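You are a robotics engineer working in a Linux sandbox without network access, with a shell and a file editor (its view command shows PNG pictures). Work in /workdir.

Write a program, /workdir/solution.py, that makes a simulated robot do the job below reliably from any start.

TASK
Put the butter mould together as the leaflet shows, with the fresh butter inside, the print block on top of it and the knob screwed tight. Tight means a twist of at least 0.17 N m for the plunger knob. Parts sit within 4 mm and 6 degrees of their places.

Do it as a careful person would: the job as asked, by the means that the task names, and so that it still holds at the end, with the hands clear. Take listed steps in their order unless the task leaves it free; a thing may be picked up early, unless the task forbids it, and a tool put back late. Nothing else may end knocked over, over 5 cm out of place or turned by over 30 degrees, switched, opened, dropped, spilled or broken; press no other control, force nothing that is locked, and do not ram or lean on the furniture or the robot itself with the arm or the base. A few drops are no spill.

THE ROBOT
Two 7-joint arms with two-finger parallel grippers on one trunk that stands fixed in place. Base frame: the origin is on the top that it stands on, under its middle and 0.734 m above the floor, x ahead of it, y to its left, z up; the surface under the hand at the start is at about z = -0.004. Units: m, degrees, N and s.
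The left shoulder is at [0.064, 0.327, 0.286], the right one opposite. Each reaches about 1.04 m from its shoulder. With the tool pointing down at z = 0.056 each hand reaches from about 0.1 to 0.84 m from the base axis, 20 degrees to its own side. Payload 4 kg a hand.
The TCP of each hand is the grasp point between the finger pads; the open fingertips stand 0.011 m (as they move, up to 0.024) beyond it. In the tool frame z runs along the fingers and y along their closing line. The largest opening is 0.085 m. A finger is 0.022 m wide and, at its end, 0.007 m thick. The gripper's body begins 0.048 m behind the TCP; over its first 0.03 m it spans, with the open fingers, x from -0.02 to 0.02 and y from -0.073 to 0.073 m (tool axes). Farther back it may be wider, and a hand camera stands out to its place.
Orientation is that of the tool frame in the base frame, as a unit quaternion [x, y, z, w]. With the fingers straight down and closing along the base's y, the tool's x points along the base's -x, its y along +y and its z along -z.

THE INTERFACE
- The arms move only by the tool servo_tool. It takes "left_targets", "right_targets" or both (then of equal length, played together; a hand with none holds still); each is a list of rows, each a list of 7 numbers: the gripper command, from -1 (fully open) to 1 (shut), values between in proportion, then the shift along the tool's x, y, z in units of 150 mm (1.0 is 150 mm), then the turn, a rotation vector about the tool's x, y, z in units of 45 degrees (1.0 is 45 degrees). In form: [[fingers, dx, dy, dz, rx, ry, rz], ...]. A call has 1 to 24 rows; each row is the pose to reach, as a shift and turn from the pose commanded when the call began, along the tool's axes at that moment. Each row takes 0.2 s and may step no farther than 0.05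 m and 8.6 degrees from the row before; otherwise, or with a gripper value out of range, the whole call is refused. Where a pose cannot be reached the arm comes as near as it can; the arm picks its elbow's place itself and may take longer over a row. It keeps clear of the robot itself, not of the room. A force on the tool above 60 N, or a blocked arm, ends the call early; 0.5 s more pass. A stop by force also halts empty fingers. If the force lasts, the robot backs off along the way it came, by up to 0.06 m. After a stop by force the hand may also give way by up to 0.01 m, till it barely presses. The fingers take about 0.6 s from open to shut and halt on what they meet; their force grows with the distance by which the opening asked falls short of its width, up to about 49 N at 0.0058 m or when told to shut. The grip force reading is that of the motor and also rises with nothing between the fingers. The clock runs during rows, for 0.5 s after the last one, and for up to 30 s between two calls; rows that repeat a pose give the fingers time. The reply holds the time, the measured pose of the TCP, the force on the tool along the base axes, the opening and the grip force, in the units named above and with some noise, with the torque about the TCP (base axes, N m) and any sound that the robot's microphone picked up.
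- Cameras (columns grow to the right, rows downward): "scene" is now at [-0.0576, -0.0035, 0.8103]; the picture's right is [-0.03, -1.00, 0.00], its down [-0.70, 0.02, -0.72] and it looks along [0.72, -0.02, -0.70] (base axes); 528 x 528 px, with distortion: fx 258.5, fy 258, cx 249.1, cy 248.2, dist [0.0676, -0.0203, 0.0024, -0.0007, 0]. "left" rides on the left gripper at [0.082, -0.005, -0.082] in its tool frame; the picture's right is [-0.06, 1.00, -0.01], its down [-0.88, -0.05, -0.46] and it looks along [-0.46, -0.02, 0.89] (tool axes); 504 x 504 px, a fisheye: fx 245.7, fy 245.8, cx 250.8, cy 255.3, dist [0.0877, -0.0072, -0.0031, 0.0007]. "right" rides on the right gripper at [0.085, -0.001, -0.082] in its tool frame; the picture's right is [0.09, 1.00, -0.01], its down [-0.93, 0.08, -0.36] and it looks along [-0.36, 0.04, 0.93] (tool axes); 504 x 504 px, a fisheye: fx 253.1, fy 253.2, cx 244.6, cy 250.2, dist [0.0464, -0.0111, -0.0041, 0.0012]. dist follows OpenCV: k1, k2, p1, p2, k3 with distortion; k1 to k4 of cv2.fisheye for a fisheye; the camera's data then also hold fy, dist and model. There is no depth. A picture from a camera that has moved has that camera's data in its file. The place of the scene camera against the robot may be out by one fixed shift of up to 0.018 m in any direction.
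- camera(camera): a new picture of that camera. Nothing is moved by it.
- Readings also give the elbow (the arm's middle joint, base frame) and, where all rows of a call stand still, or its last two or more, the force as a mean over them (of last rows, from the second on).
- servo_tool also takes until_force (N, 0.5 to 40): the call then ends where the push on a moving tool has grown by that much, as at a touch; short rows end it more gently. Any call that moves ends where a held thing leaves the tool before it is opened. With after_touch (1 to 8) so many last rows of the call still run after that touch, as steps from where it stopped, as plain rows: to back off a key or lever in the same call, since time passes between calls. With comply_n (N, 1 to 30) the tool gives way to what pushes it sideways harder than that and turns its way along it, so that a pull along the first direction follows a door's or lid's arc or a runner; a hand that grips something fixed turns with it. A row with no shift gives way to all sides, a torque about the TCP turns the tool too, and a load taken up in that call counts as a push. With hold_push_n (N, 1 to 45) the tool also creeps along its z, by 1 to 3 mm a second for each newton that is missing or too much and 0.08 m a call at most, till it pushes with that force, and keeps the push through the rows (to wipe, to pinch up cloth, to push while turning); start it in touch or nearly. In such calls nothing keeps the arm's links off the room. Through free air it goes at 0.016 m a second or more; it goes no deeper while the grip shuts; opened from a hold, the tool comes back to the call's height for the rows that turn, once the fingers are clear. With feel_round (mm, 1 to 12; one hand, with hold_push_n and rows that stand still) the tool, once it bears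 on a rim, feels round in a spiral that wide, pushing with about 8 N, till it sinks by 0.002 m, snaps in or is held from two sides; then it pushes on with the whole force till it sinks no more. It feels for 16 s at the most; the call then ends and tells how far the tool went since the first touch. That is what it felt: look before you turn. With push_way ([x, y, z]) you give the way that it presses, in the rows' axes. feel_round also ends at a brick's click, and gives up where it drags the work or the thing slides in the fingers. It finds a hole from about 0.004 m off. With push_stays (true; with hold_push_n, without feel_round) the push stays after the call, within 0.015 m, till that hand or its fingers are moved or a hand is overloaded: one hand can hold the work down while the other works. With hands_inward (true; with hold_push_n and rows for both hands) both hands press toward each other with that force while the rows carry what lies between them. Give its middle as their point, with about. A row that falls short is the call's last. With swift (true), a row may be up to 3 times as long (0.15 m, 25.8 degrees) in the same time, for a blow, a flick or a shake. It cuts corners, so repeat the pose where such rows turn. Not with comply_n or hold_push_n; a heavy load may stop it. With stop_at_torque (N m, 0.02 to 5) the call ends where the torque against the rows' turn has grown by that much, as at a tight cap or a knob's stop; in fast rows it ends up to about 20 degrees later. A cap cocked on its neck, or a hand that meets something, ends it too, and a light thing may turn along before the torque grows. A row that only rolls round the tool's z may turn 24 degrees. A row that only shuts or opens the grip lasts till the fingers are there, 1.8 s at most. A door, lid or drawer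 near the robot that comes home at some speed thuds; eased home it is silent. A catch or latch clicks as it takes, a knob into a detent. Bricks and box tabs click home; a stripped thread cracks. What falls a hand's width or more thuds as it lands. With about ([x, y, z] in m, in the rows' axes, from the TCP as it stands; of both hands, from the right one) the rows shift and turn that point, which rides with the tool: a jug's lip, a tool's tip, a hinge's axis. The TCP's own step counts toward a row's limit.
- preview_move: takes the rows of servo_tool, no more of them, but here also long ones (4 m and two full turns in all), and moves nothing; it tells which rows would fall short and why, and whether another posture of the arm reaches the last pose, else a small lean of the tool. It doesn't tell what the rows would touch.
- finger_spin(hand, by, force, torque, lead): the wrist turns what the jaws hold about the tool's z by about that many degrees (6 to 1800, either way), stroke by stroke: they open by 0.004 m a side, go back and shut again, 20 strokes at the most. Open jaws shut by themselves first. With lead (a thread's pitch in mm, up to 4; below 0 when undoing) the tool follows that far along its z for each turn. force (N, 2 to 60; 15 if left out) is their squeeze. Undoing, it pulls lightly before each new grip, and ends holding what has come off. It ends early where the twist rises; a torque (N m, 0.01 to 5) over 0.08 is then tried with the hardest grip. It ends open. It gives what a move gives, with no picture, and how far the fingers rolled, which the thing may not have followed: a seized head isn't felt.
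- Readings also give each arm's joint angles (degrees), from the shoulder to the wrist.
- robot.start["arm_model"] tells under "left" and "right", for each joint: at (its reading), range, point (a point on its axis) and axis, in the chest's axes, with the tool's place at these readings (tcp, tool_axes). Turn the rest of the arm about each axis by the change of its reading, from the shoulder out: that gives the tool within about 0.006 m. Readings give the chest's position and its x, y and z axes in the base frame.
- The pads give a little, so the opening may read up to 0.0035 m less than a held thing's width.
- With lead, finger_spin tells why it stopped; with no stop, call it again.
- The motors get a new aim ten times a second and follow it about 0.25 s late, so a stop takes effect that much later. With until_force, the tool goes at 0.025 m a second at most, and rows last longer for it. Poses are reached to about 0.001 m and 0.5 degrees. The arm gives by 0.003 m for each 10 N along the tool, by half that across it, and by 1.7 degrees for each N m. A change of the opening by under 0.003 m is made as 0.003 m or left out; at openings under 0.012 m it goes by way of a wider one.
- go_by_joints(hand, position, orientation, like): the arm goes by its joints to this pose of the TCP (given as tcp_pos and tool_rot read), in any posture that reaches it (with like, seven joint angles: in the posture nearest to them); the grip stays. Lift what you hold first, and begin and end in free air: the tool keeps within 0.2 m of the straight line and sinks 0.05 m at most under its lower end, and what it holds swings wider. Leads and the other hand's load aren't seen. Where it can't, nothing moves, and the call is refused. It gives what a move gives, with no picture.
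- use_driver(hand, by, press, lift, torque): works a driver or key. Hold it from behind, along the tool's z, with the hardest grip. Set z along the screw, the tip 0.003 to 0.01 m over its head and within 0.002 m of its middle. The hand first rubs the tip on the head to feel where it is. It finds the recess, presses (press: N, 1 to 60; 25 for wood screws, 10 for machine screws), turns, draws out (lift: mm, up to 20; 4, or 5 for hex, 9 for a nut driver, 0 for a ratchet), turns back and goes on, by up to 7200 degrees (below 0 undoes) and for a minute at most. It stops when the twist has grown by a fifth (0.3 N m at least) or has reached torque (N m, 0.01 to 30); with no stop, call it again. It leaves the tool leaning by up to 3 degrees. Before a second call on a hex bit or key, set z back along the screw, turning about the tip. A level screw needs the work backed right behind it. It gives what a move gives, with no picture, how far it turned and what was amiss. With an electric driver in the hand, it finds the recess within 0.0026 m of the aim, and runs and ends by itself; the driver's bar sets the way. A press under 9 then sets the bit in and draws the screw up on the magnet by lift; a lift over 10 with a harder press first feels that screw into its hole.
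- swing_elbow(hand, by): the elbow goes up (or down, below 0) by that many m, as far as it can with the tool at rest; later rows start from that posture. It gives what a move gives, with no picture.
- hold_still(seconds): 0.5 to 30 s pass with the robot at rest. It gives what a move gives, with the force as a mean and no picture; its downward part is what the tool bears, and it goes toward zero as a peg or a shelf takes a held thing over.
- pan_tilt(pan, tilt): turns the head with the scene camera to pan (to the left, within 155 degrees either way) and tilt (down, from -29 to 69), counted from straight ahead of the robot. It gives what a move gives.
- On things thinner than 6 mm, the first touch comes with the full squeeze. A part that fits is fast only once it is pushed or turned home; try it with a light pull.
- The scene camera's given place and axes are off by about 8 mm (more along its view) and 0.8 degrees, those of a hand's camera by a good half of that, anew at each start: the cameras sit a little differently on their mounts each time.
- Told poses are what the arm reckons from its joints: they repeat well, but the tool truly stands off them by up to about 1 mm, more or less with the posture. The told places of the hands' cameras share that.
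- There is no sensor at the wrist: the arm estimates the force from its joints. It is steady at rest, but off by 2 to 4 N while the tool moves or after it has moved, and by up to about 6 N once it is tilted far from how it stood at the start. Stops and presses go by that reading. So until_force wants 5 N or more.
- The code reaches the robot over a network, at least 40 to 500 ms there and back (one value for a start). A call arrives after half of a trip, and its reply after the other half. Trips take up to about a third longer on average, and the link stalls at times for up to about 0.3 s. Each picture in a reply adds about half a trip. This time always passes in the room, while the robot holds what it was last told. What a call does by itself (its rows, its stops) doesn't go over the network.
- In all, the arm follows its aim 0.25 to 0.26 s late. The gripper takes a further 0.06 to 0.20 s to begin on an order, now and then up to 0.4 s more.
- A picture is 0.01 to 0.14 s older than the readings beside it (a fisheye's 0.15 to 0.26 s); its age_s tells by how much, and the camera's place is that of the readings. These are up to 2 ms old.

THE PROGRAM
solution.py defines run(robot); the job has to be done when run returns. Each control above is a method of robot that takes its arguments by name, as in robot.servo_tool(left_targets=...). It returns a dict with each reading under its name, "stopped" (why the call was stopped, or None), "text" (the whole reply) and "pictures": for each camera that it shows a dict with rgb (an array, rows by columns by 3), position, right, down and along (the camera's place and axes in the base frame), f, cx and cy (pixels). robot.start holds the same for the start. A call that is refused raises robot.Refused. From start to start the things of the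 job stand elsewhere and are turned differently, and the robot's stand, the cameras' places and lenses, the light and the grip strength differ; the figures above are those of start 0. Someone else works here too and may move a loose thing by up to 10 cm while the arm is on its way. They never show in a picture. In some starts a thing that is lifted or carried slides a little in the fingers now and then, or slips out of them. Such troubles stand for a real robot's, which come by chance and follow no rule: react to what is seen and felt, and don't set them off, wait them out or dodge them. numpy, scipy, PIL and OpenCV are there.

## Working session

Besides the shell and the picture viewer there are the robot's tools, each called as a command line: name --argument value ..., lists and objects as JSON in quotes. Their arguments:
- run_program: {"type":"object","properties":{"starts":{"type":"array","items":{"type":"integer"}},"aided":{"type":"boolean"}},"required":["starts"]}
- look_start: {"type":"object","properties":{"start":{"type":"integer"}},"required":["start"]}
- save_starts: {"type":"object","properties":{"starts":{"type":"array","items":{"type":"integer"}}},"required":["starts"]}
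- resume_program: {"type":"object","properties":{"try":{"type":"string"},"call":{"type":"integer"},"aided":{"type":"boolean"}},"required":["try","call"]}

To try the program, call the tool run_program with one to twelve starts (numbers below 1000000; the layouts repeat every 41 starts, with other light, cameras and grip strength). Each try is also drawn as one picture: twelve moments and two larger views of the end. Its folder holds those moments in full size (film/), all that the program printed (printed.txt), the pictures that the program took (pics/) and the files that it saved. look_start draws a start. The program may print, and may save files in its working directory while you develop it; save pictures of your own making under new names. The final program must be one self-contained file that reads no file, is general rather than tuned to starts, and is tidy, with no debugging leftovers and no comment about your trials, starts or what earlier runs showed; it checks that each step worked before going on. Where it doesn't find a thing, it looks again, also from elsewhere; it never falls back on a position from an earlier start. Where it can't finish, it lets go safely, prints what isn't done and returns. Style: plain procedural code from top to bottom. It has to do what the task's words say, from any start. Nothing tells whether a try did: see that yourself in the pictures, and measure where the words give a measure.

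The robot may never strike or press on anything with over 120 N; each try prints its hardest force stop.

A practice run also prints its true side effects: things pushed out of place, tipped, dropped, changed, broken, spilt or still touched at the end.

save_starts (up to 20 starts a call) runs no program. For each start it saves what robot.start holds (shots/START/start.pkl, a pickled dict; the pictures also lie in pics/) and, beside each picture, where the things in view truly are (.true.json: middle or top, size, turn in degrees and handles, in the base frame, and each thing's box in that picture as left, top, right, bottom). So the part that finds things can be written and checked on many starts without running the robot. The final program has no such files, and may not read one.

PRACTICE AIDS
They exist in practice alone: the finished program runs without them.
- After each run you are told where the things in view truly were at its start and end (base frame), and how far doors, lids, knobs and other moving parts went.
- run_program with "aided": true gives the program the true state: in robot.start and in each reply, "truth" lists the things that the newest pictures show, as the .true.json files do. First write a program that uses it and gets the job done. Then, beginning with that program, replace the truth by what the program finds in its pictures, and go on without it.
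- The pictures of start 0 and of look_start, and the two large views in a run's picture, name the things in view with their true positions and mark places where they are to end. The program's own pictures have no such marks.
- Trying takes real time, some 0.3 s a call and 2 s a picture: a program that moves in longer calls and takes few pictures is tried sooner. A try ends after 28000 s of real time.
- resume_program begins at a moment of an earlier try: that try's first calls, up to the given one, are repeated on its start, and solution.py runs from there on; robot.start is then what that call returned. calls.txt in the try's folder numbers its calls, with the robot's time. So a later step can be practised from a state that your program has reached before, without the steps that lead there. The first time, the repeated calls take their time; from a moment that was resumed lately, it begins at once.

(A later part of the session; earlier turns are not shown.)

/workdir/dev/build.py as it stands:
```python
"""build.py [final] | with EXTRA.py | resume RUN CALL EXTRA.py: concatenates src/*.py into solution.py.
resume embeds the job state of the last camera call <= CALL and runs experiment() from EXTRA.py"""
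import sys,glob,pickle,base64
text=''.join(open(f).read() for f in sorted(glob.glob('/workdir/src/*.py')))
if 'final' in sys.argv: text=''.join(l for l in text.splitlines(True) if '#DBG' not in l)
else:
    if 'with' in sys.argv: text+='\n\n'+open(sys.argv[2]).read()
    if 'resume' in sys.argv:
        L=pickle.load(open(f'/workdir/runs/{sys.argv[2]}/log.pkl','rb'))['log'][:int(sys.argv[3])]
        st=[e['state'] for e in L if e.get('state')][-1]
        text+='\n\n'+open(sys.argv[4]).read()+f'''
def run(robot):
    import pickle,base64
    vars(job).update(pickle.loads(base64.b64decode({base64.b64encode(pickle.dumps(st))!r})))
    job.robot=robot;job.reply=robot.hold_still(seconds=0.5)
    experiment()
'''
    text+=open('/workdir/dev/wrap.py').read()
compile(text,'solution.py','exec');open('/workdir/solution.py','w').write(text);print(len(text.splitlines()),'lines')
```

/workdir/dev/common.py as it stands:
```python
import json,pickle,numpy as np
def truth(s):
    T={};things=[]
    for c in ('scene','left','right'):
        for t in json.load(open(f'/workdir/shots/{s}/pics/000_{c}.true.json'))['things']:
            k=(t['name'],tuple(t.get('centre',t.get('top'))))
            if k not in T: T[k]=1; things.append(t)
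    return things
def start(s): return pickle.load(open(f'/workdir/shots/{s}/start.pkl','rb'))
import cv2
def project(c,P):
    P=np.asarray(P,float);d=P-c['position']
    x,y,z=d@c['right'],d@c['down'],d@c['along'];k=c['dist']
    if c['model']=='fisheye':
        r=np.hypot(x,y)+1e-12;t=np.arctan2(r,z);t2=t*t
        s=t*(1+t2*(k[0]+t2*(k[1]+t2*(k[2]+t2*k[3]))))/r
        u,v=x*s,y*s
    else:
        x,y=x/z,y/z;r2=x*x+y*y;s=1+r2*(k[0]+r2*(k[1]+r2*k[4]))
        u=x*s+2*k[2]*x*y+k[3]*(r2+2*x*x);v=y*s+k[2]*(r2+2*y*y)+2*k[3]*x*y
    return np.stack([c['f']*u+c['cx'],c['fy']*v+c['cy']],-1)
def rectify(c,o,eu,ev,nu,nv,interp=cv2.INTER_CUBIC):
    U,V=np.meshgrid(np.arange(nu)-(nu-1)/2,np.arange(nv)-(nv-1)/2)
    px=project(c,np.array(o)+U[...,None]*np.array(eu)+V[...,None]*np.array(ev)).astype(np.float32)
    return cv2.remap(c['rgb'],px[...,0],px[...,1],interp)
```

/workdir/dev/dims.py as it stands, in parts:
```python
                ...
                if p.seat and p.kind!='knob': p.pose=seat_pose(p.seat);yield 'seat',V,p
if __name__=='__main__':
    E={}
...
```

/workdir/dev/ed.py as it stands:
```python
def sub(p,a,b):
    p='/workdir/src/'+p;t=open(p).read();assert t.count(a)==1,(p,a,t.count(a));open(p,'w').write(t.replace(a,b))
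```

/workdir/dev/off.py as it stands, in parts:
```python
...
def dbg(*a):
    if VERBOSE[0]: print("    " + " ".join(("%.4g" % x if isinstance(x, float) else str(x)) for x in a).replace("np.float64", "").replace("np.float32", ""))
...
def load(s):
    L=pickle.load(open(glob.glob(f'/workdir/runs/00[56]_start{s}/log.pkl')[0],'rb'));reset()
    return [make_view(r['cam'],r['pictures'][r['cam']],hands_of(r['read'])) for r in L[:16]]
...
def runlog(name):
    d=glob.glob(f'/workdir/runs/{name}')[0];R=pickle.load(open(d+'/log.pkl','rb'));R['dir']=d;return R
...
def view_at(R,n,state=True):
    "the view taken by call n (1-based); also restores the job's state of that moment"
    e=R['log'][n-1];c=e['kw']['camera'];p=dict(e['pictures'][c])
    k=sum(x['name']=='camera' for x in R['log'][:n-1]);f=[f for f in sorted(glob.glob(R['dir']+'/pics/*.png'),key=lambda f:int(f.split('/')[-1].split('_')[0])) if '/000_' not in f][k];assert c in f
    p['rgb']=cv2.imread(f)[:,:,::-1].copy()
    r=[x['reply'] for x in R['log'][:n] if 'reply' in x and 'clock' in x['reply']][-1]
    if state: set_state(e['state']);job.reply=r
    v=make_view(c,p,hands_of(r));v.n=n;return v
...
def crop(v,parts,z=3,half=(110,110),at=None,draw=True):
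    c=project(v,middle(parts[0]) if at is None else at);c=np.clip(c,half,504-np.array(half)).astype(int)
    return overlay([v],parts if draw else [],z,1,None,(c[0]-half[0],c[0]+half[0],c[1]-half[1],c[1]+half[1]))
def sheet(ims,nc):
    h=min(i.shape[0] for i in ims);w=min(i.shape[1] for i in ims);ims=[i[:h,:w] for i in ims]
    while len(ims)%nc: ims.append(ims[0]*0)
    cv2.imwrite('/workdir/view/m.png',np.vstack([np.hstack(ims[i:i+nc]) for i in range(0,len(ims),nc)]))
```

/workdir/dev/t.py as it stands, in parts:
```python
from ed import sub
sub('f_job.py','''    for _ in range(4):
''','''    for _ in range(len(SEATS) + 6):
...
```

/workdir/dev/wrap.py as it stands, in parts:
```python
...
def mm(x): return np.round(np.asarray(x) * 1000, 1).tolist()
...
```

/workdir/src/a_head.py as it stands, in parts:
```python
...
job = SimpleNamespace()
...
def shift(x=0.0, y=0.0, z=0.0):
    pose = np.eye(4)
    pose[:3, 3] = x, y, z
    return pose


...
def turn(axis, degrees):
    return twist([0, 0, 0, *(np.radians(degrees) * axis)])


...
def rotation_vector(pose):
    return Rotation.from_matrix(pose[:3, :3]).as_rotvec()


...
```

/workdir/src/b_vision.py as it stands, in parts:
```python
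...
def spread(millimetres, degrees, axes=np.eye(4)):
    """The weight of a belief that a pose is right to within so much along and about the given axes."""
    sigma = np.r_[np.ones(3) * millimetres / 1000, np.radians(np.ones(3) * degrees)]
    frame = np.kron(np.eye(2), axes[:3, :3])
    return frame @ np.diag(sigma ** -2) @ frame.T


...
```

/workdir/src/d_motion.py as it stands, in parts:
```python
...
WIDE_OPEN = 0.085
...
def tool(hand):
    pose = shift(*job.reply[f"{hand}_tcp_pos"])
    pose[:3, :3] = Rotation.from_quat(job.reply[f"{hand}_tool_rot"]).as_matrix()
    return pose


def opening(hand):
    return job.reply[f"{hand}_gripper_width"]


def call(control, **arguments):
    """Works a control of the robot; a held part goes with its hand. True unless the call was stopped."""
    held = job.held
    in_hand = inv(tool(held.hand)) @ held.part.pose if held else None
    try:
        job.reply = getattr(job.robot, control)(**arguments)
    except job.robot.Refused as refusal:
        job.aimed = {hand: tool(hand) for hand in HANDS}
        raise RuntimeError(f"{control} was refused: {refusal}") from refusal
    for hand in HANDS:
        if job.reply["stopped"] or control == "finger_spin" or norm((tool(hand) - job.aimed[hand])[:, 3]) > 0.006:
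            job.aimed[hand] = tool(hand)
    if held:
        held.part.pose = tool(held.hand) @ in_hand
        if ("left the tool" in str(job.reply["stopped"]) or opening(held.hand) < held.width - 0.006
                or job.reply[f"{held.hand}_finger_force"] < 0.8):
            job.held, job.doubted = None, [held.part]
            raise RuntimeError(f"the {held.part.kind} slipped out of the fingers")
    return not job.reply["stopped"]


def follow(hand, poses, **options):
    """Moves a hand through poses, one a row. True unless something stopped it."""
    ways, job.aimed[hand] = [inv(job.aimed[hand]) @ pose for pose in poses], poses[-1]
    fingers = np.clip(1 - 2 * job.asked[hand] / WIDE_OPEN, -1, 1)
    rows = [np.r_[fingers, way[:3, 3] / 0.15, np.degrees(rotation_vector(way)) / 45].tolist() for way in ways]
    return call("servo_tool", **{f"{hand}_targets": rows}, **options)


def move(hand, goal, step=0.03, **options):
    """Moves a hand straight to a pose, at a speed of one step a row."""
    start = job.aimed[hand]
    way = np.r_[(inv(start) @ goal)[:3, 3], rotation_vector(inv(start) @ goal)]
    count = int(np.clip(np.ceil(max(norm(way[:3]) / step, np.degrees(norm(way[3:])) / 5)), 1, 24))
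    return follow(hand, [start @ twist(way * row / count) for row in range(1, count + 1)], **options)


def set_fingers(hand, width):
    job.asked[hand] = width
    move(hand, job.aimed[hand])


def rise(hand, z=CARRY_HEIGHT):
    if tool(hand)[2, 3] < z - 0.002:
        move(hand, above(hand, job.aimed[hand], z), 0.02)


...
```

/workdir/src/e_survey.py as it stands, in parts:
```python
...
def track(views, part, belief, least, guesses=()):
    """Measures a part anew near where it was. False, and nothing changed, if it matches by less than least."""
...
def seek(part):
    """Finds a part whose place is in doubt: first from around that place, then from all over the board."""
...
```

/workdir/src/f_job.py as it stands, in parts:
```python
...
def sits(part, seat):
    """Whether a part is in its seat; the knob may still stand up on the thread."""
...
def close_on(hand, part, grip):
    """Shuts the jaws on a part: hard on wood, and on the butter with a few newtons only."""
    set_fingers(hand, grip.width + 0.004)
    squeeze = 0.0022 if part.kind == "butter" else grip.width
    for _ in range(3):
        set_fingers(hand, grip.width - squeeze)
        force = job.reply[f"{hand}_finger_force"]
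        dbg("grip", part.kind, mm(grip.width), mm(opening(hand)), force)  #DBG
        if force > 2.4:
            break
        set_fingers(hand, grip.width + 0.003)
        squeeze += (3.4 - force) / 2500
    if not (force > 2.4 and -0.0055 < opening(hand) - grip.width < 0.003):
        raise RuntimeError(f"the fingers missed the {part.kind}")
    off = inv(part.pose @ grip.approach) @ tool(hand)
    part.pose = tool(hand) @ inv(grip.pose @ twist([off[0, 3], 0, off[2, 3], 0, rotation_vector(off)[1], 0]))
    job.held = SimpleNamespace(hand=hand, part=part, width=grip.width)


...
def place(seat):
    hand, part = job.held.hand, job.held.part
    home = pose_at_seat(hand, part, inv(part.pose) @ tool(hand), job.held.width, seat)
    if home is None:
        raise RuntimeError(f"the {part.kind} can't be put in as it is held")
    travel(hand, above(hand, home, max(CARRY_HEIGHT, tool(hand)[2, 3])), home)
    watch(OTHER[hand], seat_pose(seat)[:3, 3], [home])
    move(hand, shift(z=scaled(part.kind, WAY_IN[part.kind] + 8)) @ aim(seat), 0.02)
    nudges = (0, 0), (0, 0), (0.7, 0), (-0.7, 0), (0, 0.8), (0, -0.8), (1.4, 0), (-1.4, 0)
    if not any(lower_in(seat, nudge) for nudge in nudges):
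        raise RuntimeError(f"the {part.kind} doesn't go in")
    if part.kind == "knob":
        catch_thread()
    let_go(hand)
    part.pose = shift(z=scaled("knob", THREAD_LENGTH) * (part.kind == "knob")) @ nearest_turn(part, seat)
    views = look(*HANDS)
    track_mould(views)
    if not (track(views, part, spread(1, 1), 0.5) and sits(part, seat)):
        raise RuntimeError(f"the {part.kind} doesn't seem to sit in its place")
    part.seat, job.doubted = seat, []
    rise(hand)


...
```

```bash
cd /workdir && cat > dev/x3.py <<'EOF'
def experiment():
    h='right';p0=job.aimed[h]=tool(h);rng=np.random.default_rng(1);W=.0492
    for name,seq in (('two',(4,.9,-2.2)),('one',(4,-2.2)),('far',(12,-2.2))):
        out=[]
        for i in range(20):
            job.asked[h]=W+.016;move(h,p0@shift(y=rng.uniform(-.001,.001))@turn(Z,rng.uniform(-1,1)))
            for w in seq: t=job.reply['clock'];set_fingers(h,W+w/1000)
            r=job.reply;out.append('%.1f/%.1f/%.1fs'%(opening(h)*1000,r[h+'_finger_force'],r['clock']-t))
            if r['stopped'] or r[h+'_finger_force']<.5: print(name,out,r['stopped']);return
        print(name,' '.join(out))
    set_fingers(h,.07)
EOF
python3 dev/build.py resume 018_start1 303 dev/x3.py; python3 - <<'EOF'
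import sys; sys.path.insert(0,'/workdir/dev')
from off import *
R=runlog('018_start1');print(R['log'][304]['reply']['text'][-700:]);print(R['log'][304]['kw'])
print([ (i+1,t['size']) for i,e in enumerate(R['log']) for t in e.get('reply',{}).get('truth') or [] if 'fresh' in t['name'] and i in (302,305,309,320,340)])
EOF
```

```text
1527 lines
.4, 88.1, 0.0]
left_elbow: [0.1282, 0.363, 0.7]
right_tcp_pos: [0.6147, -0.3292, 0.0484]
right_tool_rot: [0.923, -0.384, 0.001, -0.002]
right_wrist_force: [-0.6, -0.4, 0.6]
right_mean force: [-0.47, -0.71, 1.64]
right_torque: [0.09, -0.01, 0.08]
right_gripper_width: 0.0468
right_finger_force: 0.1
right_joint angles: [0.5, 48.7, 1.1, 82.1, -1.3, 49.1, -44.1]
right_elbow: [0.376, -0.3331, 0.563]
right joints allow a turn about the tool's z of: [170.0, -260.0]
chest position: [-0.0001, 0.0001, 0.2859]
chest axes: [[1.0, 0.0, 0.0], [0.0, 1.0, 0.0], [0.0, 0.0, 1.0]]
head pan, tilt: [-0.1, 58.1]
stopped in row 1 (right hand): the held thing left the tool; the commanded pose is now the measured one
{'right_targets': [[-0.10695624806428738, 1.4802973661668755e-15, -5.551115123125783e-16, 9.251858538542972e-17, 1.0877312207133527e-20, -6.6715821859046365e-21, -1.4207528740580673e-17]]}
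[(303, [0.093, 0.049, 0.039]), (306, [0.093, 0.049, 0.039]), (310, [0.093, 0.049, 0.039]), (321, [0.093, 0.049, 0.039]), (341, [0.093, 0.049, 0.039])]
```

resume_program --try "018_start1" --call 303 --aided true

```text
start 1: the program ran to its end; ended at 797 s after 45 calls; force stops 0; side effects: butter pat broken; picture: runs/020_start1/film.png
truly, at the start (base frame, m): mould base middle [0.472, -0.028, 0.018], turned 92.0 degrees; long mould side middle [0.442, -0.289, 0.035], turned 92.0 degrees; short mould end middle [0.541, -0.219, 0.029], turned 92.0 degrees; yoke middle [0.627, -0.242, 0.018], turned 91.0 degrees; long mould side middle [0.425, 0.231, 0.035], turned 92.0 degrees; short mould end middle [0.55, 0.151, 0.029], turned -79.0 degrees; yoke middle [0.542, 0.271, 0.018], turned -143.0 degrees; block of fresh butter middle [0.615, -0.329, 0.023], turned 135.0 degrees; print block middle [0.677, 0.012, 0.023], turned -50.0 degrees; plunger knob middle [0.593, 0.198, 0.021], turned 18.0 degrees; black work board middle [0.53, -0.026, 0.003], turned 92.0 degrees; butter mould leaflet middle [0.221, 0.037, 0.124], turned 88.0 degrees
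truly, at the end (base frame, m): mould base middle [0.472, -0.028, 0.018], turned 92.0 degrees; long mould side middle [0.437, -0.082, 0.038], turned 100.0 degrees; short mould end middle [0.556, -0.218, 0.029], turned 92.0 degrees; yoke middle [0.627, -0.241, 0.018], turned 96.0 degrees; long mould side middle [0.447, 0.195, 0.035], turned 86.0 degrees; short mould end middle [0.625, 0.165, 0.033], turned -83.0 degrees; yoke middle [0.516, -0.14, 0.033], turned -169.0 degrees; block of fresh butter middle [0.617, -0.329, 0.023], turned 135.0 degrees; print block middle [0.677, 0.012, 0.023], turned -50.0 degrees; plunger knob middle [0.593, 0.198, 0.021], turned 18.0 degrees; black work board middle [0.53, -0.026, 0.003], turned 92.0 degrees
two ['46.4/8.5/1.5s', '47.6/3.3/1.6s', '46.4/8.3/1.6s', '47.6/3.1/1.5s', '46.4/6.3/1.6s', '46.4/8.1/1.6s', '47.6/3.3/1.6s', '46.8/5.8/1.6s', '46.4/6.7/1.5s', '47.6/12.6/1.6s', '46.8/0.1/1.1s'] None
cpu 0 calls 45
```

```bash
cd /workdir && for f in runs/01[168]*/log.txt; do grep -v " camera \[" $f | grep -B2 -A12 "grip butter" | grep "^[0-9]\|grip butter" | head -9 | sed -E 's/.* w([0-9.]+) g([0-9.]+).*/\1\/\2/; s/ *grip butter ([0-9.]+) .*/(W \1)/' | tr '\n' ' '; echo $f | cut -c6-16; done
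```

```text
55.3/0.0 48.8/3.2 (W 50.8) 48.8/3.3 48.8/3.9 48.8/3.3 48.8/2.5 48.8/3.2 48.8/3.2 011_start0/
51.8/0.1 45.1/8.5 (W 48.2) 45.1/8.8 45.1/8.6 45.1/9.0 45.1/8.4 45.1/8.6 45.1/8.6 011_start10
011_start12
54.0/0.0 48.0/3.7 (W 49.8) 48.0/2.9 48.0/2.8 48.0/3.1 48.0/3.2 48.0/2.8 48.0/2.8 011_start2/
011_start29
54.0/0.1 47.7/4.7 (W 49.7) 47.7/3.5 47.7/3.8 47.7/4.5 47.7/4.7 47.7/4.6 47.7/3.9 011_start4/
55.2/0.1 49.2/4.5 (W 51) 49.2/2.8 49.2/3.6 49.2/3.2 49.2/4.1 49.2/3.7 49.2/2.8 011_start5/
54.5/0.0 48.1/4.2 (W 50.1) 48.1/3.7 48.1/3.9 48.1/4.2 48.1/3.9 48.1/3.8 48.1/3.1 011_start9/
51.8/0.0 46.7/3.5 (W 48.2) 46.4/2.5 46.4/3.1 46.4/3.4 46.4/2.9 46.4/3.0 46.4/2.7 016_start10
54.8/0.1 47.6/7.5 (W 50.7) 47.6/7.2 47.6/7.5 47.6/7.3 47.6/7.4 47.6/7.6 47.6/7.3 016_start29
54.3/0.1 48.0/4.3 (W 49.7) 48.0/3.7 48.0/3.5 48.0/3.3 48.0/3.5 48.0/3.1 48.0/3.0 016_start4/
54.1/0.2 48.3/3.3 (W 50) 48.3/2.5 48.3/2.8 48.3/2.5 48.3/3.1 48.3/3.0 48.3/3.2 016_start9/
53.0/0.0 46.8/0.1 (W 49.2) 52.6/0.0 45.6/0.1 (W 49.2) 52.6/0.1 44.9/0.0 (W 49.2) 018_start1/
51.8/0.0 46.7/2.9 (W 48.2) 46.4/2.9 46.4/3.1 46.4/2.7 58.2/0.0 85.1/0.1 85.1/0.0 018_start10
52.1/0.2 46.4/2.9 (W 47.9) 46.4/2.4 46.4/2.9 46.4/2.5 58.3/0.1 85.1/0.1 85.1/0.1 018_start11
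54.4/0.0 48.1/3.5 (W 49.8) 47.7/2.9 47.7/3.4 47.7/3.3 59.6/0.0 85.3/0.0 85.3/0.1 018_start13
54.0/0.1 49.0/2.7 (W 50.2) 49.0/2.6 49.0/2.2 49.0/2.1 61.6/0.0 85.3/0.1 85.3/0.0 018_start14
53.2/0.0 46.5/7.0 (W 48.9) 46.5/6.3 46.5/6.0 46.5/6.1 59.2/0.1 85.3/0.0 85.3/0.1 018_start3/
52.5/0.0 45.4/6.9 (W 48.1) 45.4/6.1 45.4/5.8 45.4/5.8 57.3/0.0 85.1/0.0 85.1/0.2 018_start6/
53.2/0.1 47.6/3.5 (W 49.1) 47.6/3.0 47.6/2.3 47.6/2.5 59.6/0.0 85.1/0.0 85.1/0.0 018_start7/
```

```bash
cd /workdir && cat > dev/x3.py <<'EOF'
def ramp(h,ws):
    job.asked[h]=ws[-1];call('servo_tool',**{h+'_targets':[[float(1-2*w/WIDE_OPEN),0,0,0,0,0,0] for w in ws]})
def experiment():
    h='right';p0=job.aimed[h]=tool(h);rng=np.random.default_rng(1);W=.0492
    out=[]
    for e in (5,5.5,6,6.5,7,7.5,8,8.5):
        set_fingers(h,.075);ramp(h,np.linspace(.075,.075-e/1000,21)[1:]);out.append((75-e,mm(opening(h)),round(job.reply['clock'])))
    print(out)
    for name,n,sq in (('ramp',20,2.2),('light',1,1.5),('ramp',20,3)):
        out=[]
        for i in range(16):
            job.asked[h]=W+.016;move(h,p0@shift(y=rng.uniform(-.001,.001))@turn(Z,rng.uniform(-1,1)))
            set_fingers(h,W+.004);ramp(h,np.linspace(W+.004,W-sq/1000,n+1)[1:])
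            r=job.reply;out.append('%.1f/%.1f'%(opening(h)*1000,r[h+'_finger_force']))
            if r['stopped'] or r[h+'_finger_force']<.35: print(name,sq,' '.join(out),r['stopped']);return
        print(name,sq,' '.join(out))
    set_fingers(h,.07)
EOF
python3 dev/build.py resume 018_start1 303 dev/x3.py
```

```text
1533 lines
```

resume_program --try "018_start1" --call 303

```text
start 1: the program ran to its end; ended at 927 s after 80 calls; force stops 0; side effects: butter pat broken; picture: runs/021_start1/film.png
truly, at the start (base frame, m): mould base middle [0.472, -0.028, 0.018], turned 92.0 degrees; long mould side middle [0.442, -0.289, 0.035], turned 92.0 degrees; short mould end middle [0.541, -0.219, 0.029], turned 92.0 degrees; yoke middle [0.627, -0.242, 0.018], turned 91.0 degrees; long mould side middle [0.425, 0.231, 0.035], turned 92.0 degrees; short mould end middle [0.55, 0.151, 0.029], turned -79.0 degrees; yoke middle [0.542, 0.271, 0.018], turned -143.0 degrees; block of fresh butter middle [0.615, -0.329, 0.023], turned 135.0 degrees; print block middle [0.677, 0.012, 0.023], turned -50.0 degrees; plunger knob middle [0.593, 0.198, 0.021], turned 18.0 degrees; black work board middle [0.53, -0.026, 0.003], turned 92.0 degrees; butter mould leaflet middle [0.221, 0.037, 0.124], turned 88.0 degrees
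truly, at the end (base frame, m): mould base middle [0.472, -0.028, 0.018], turned 92.0 degrees; long mould side middle [0.437, -0.082, 0.038], turned 100.0 degrees; short mould end middle [0.556, -0.218, 0.029], turned 92.0 degrees; yoke middle [0.627, -0.241, 0.018], turned 96.0 degrees; long mould side middle [0.447, 0.195, 0.035], turned 86.0 degrees; short mould end middle [0.625, 0.165, 0.033], turned -83.0 degrees; yoke middle [0.516, -0.14, 0.033], turned -169.0 degrees; block of fresh butter middle [0.615, -0.329, 0.023], turned 134.0 degrees; print block middle [0.677, 0.012, 0.023], turned -50.0 degrees; plunger knob middle [0.593, 0.198, 0.021], turned 18.0 degrees; black work board middle [0.53, -0.026, 0.003], turned 92.0 degrees
[(70, 70.6, 738), (69.5, 69.0, 744), (69, 69.0, 750), (68.5, 69.0, 756), (68, 69.0, 762), (67.5, 69.0, 768), (67, 66.3, 775), (66.5, 66.3, 782)]
ramp 2.2 48.0/3.1 48.0/2.1 47.6/2.9 48.0/2.5 48.4/1.8 47.6/3.5 48.0/2.8 47.6/3.2 48.0/1.9 48.0/1.7 47.6/2.9 48.0/2.3 47.6/3.6 48.0/2.9 48.4/1.6 47.6/3.4
light 1.5 48.0/2.7 48.4/1.1 46.8/5.4 48.0/2.6 48.4/0.0 stopped in row 1 (right hand): the held thing left the tool; the commanded pose is now the measured one
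cpu 0 calls 80
```

```bash
cd /workdir && cat > dev/x3.py <<'EOF'
def ramp(h,ws):
    job.asked[h]=ws[-1];call('servo_tool',**{h+'_targets':[[float(1-2*w/WIDE_OPEN),0,0,0,0,0,0] for w in ws]})
def experiment():
    h='right';p0=job.aimed[h]=tool(h);rng=np.random.default_rng(2);W=.0492
    for name,a,ws,N in (('A',3.7,np.linspace(3.7,-2.3,21)[1:],40),('B',3,np.linspace(3,-3,21)[1:],20),('C',3.7,[.7]*5+[-.9]*5,20)):
        out=[]
        for i in range(N):
            job.asked[h]=W+.016;move(h,p0@shift(y=rng.uniform(-.001,.001))@turn(Z,rng.uniform(-1,1)))
            set_fingers(h,W+a/1000);t=job.reply['clock'];ramp(h,W+np.array(ws)/1000)
            r=job.reply;out.append('%.1f/%.1f'%(opening(h)*1000,r[h+'_finger_force']))
            if r['stopped'] or r[h+'_finger_force']<.35: print(name,' '.join(out),r['stopped']);return
        print(name,round(r['clock']-t,1),' '.join(out))
    set_fingers(h,.07)
EOF
python3 dev/build.py resume 018_start1 303 dev/x3.py
```

```text
1529 lines
```

resume_program --try "018_start1" --call 303

```text
start 1: the program ran to its end; ended at 1076 s after 133 calls; force stops 0; side effects: butter pat is still touched; picture: runs/022_start1/film.png
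truly, at the start (base frame, m): mould base middle [0.472, -0.028, 0.018], turned 92.0 degrees; long mould side middle [0.442, -0.289, 0.035], turned 92.0 degrees; short mould end middle [0.541, -0.219, 0.029], turned 92.0 degrees; yoke middle [0.627, -0.242, 0.018], turned 91.0 degrees; long mould side middle [0.425, 0.231, 0.035], turned 92.0 degrees; short mould end middle [0.55, 0.151, 0.029], turned -79.0 degrees; yoke middle [0.542, 0.271, 0.018], turned -143.0 degrees; block of fresh butter middle [0.615, -0.329, 0.023], turned 135.0 degrees; print block middle [0.677, 0.012, 0.023], turned -50.0 degrees; plunger knob middle [0.593, 0.198, 0.021], turned 18.0 degrees; black work board middle [0.53, -0.026, 0.003], turned 92.0 degrees; butter mould leaflet middle [0.221, 0.037, 0.124], turned 88.0 degrees
truly, at the end (base frame, m): mould base middle [0.472, -0.028, 0.018], turned 92.0 degrees; long mould side middle [0.437, -0.082, 0.038], turned 100.0 degrees; short mould end middle [0.556, -0.218, 0.029], turned 92.0 degrees; yoke middle [0.626, -0.241, 0.018], turned 96.0 degrees; long mould side middle [0.447, 0.195, 0.035], turned 86.0 degrees; short mould end middle [0.625, 0.165, 0.033], turned -83.0 degrees; yoke middle [0.516, -0.14, 0.033], turned -169.0 degrees; block of fresh butter middle [0.617, -0.33, 0.023], turned 135.0 degrees; print block middle [0.677, 0.012, 0.023], turned -50.0 degrees; plunger knob middle [0.593, 0.198, 0.021], turned 18.0 degrees; black work board middle [0.53, -0.026, 0.003], turned 92.0 degrees
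A 4.9 47.6/2.4 47.2/3.9 48.0/3.1 47.6/3.5 48.0/2.5 47.2/4.1 47.6/3.8 47.2/4.3 47.6/3.1 47.2/4.1 47.6/3.0 47.2/3.1 47.6/2.8 47.2/4.6 47.6/2.9 47.6/4.5 47.6/3.2 47.2/3.7 47.6/2.4 47.2/3.9 47.6/3.1 47.2/3.1 47.6/3.4 47.2/4.1 47.6/3.1 47.2/3.6 47.6/2.8 47.2/4.0 47.6/2.7 47.2/3.8 47.6/2.6 47.2/3.9 47.6/3.2 47.2/4.5 47.6/2.6 47.2/4.3 47.6/2.9 47.2/3.8 47.6/3.1 47.2/3.7
B 47.2/3.8 46.4/7.1 47.2/4.3 47.2/4.2 stopped in row 20 (right hand): the held thing left the tool; the commanded pose is now the measured one
cpu 0 calls 133
```

```bash
cd /workdir
python3 - <<'EOF'
import sys; sys.path.insert(0,'/workdir/dev')
from off import *
R=runlog('018_start11');kw=R['log'][336]['kw']
open('/workdir/dev/x3.py','w').write(f'''
def experiment():
    h='right';job.aimed[h]=tool(h)
    set_fingers(h,.0498-.002);print(opening(h),job.reply[h+'_finger_force'],job.reply['clock'])
    move(h, shift(z=0.02) @ job.aimed[h], 0.007);print(opening(h),job.reply['clock'])
    rise(h);print(opening(h),job.reply['stopped'],job.reply['clock'])
    call('go_by_joints',**{kw!r});print(opening(h),job.reply[h+'_finger_force'],job.reply['stopped'],job.reply['clock'])
    call('hold_still',seconds=2);print(opening(h),job.reply[h+'_finger_force'],job.reply['stopped'])
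''')
EOF
python3 dev/build.py resume 018_start11 333 dev/x3.py
```

```text
1524 lines
```

resume_program --try "018_start11" --call 333

```text
start 11: the program ran to its end; ended at 683 s after 6 calls; force stops 0; side effects: none; picture: runs/023_start11/film.png
truly, at the start (base frame, m): mould base middle [0.414, 0.066, 0.018], turned 46.0 degrees; long mould side middle [0.211, -0.089, 0.035], turned 46.0 degrees; short mould end middle [0.327, -0.111, 0.029], turned 46.0 degrees; yoke middle [0.273, -0.241, 0.018], turned -25.0 degrees; long mould side middle [0.564, 0.273, 0.035], turned 46.0 degrees; short mould end middle [0.589, 0.158, 0.029], turned -134.0 degrees; yoke middle [0.658, 0.223, 0.018], turned 74.0 degrees; block of fresh butter middle [0.654, 0.071, 0.022], turned -162.0 degrees; print block middle [0.404, -0.225, 0.022], turned 23.0 degrees; plunger knob middle [0.734, 0.115, 0.021], turned 82.0 degrees; butter mould leaflet middle [0.243, 0.233, 0.125], turned 49.0 degrees; black work board middle [0.455, 0.027, 0.004], turned 46.0 degrees
truly, at the end (base frame, m): mould base middle [0.414, 0.066, 0.018], turned 46.0 degrees; long mould side middle [0.436, 0.044, 0.052], turned 46.0 degrees; short mould end middle [0.349, 0.014, 0.036], turned -55.0 degrees; yoke middle [0.313, -0.085, 0.01], turned 126.0 degrees; long mould side middle [0.466, 0.265, 0.009], turned 46.0 degrees; short mould end middle [0.583, 0.163, 0.029], turned -135.0 degrees; yoke middle [0.646, 0.202, 0.01], turned -74.0 degrees; block of fresh butter middle [0.643, 0.079, 0.022], turned -146.0 degrees; print block middle [0.403, -0.226, 0.022], turned 24.0 degrees; plunger knob middle [0.734, 0.115, 0.021], turned 82.0 degrees; black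 work board middle [0.455, 0.027, 0.004], turned 46.0 degrees; butter mould leaflet middle [0.243, 0.233, 0.125], turned 49.0 degrees
0.0496 21.6 673.5
0.0496 674.7
0.0477 stopped in row 4 (right hand): the held thing left the tool; the commanded pose is now the measured one 676.0
0.0477 0.0 None 680.3
0.0477 0.0 None
cpu 0 calls 6
```

```bash
cd /workdir
cat > /tmp/e.py <<'EOF'
import sys,re; sys.path.insert(0,'/workdir/dev')
from ed import sub
sub('d_motion.py','''        if ("left the tool" in str(job.reply["stopped"]) or opening(held.hand) < held.width - 0.006
                or job.reply[f"{held.hand}_finger_force"] < 0.8):
''','''        if opening(held.hand) < held.width - 0.006 or job.reply[f"{held.hand}_finger_force"] < 0.8:
''')
sub('d_motion.py','''def follow(hand, poses, **options):
    """Moves a hand through poses, one a row. True unless something stopped it."""
    ways, job.aimed[hand] = [inv(job.aimed[hand]) @ pose for pose in poses], poses[-1]
    fingers = np.clip(1 - 2 * job.asked[hand] / WIDE_OPEN, -1, 1)
    rows = [np.r_[fingers, way[:3, 3] / 0.15, np.degrees(rotation_vector(way)) / 45].tolist() for way in ways]
    return call("servo_tool", **{f"{hand}_targets": rows}, **options)
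''','''def servo_row(width, way):
    fingers = np.clip(1 - 2 * width / WIDE_OPEN, -1, 1)
    return np.r_[fingers, way[:3, 3] / 0.15, np.degrees(rotation_vector(way)) / 45].tolist()


def follow(hand, poses, **options):
    """Moves a hand through poses, one a row. True unless something stopped it."""
    rows = [servo_row(job.asked[hand], inv(job.aimed[hand]) @ pose) for pose in poses]
    job.aimed[hand] = poses[-1]
    return call("servo_tool", **{f"{hand}_targets": rows}, **options)
''')
sub('d_motion.py','''def set_fingers(hand, width):
    job.asked[hand] = width
    move(hand, job.aimed[hand])
''','''def set_fingers(hand, width, rows=1):
    """Brings the jaws to an opening, evenly over so many rows."""
    widths, job.asked[hand] = np.linspace(job.asked[hand], width, rows + 1)[1:], width
    call("servo_tool", **{f"{hand}_targets": [servo_row(width, np.eye(4)) for width in widths]})
''')
sub('f_job.py','''    """Shuts the jaws on a part: hard on wood, and on the butter with a few newtons only."""
    set_fingers(hand, grip.width + 0.004)
    squeeze = 0.0022 if part.kind == "butter" else grip.width
    for _ in range(3):
        set_fingers(hand, grip.width - squeeze)
        force = job.reply[f"{hand}_finger_force"]
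        dbg("grip", part.kind, mm(grip.width), mm(opening(hand)), force)  #DBG
        if force > 2.4:
            break
        set_fingers(hand, grip.width + 0.003)
        squeeze += (3.4 - force) / 2500
    if not (force > 2.4 and -0.0055 < opening(hand) - grip.width < 0.003):
''','''    """Eases the jaws shut to a little under a part's width: some 20 N on wood, 3 N on the soft butter."""
    least = 2.1 if part.kind == "butter" else 10
    for squeeze in (0.0022, 0.0025, 0.0028, 0.0032) if part.kind == "butter" else (0.0026, 0.004):
        set_fingers(hand, grip.width - squeeze + 0.006)
        set_fingers(hand, grip.width - squeeze, 20 if part.kind == "butter" else 1)
        force = job.reply[f"{hand}_finger_force"]
        dbg("grip", part.kind, mm(grip.width), mm(opening(hand)), force)  #DBG
        if force > least:
            break
    if not (force > least and -0.0055 < opening(hand) - grip.width < 0.003):
''')
sub('f_job.py','''    nudges = (0, 0), (0, 0),''','''    if part.kind != "butter":
        set_fingers(hand, 0)
    nudges = (0, 0), (0, 0),''')
sub('f_job.py','''    if not (track(views, part, spread(1, 1), 0.5) and sits(part, seat)):
        raise RuntimeError(f"the {part.kind} doesn't seem to sit in its place")
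''','''    if not (track(views, part, spread(1, 1), 0.5) and sits(part, seat)):
        seek(part)
        if not sits(part, seat):
            raise RuntimeError(f"the {part.kind} doesn't sit in its place")
''')
EOF
python3 /tmp/e.py; cat > dev/drops.py <<'EOF'
"cases of runs/018_*: far views, near views, truth"
from off import *
def cases(pat='018_start*'):
    for d in sorted(glob.glob('/workdir/runs/'+pat)):
        R=runlog(d.split('/')[-1]);cur=None;out=[]
        for l in open(d+'/log.txt').read().split('\n'):
            w=l.split()
            if 'DROP' in l: cur=SimpleNamespace(R=R,name=d.split('start')[-1]+'.'+w[1],i=int(w[1]),kind=' '.join(w[2:]),far=[],near=[],c=None);out.append(cur)
            elif 'NEAR' in l: cur.c=np.array(eval(l[l.index('['):l.index(']')+1]));cur.tilt=float(w[-1])
            elif '  pick ' in l: cur=None
            elif ' camera ' in l and cur: (cur.far if cur.c is None else cur.near).append(int(w[0]))
        yield from (c for c in out if c.c is not None)
if __name__=='__main__':
    ims=[]
    for c in cases():
        if c.tilt==0 and c.c[2]<.045: continue
        v=view_at(c.R,c.near[0]);h=130 if c.kind=='side' else 90
        im=crop(v,[],110/h,(h,h),c.c,False).copy();cv2.putText(im,c.name,(3,14),0,.5,(0,255,255),1);ims.append(im)
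    sheet(ims,8)
EOF
cd dev; python3 drops.py
```

```text
(no output)
```

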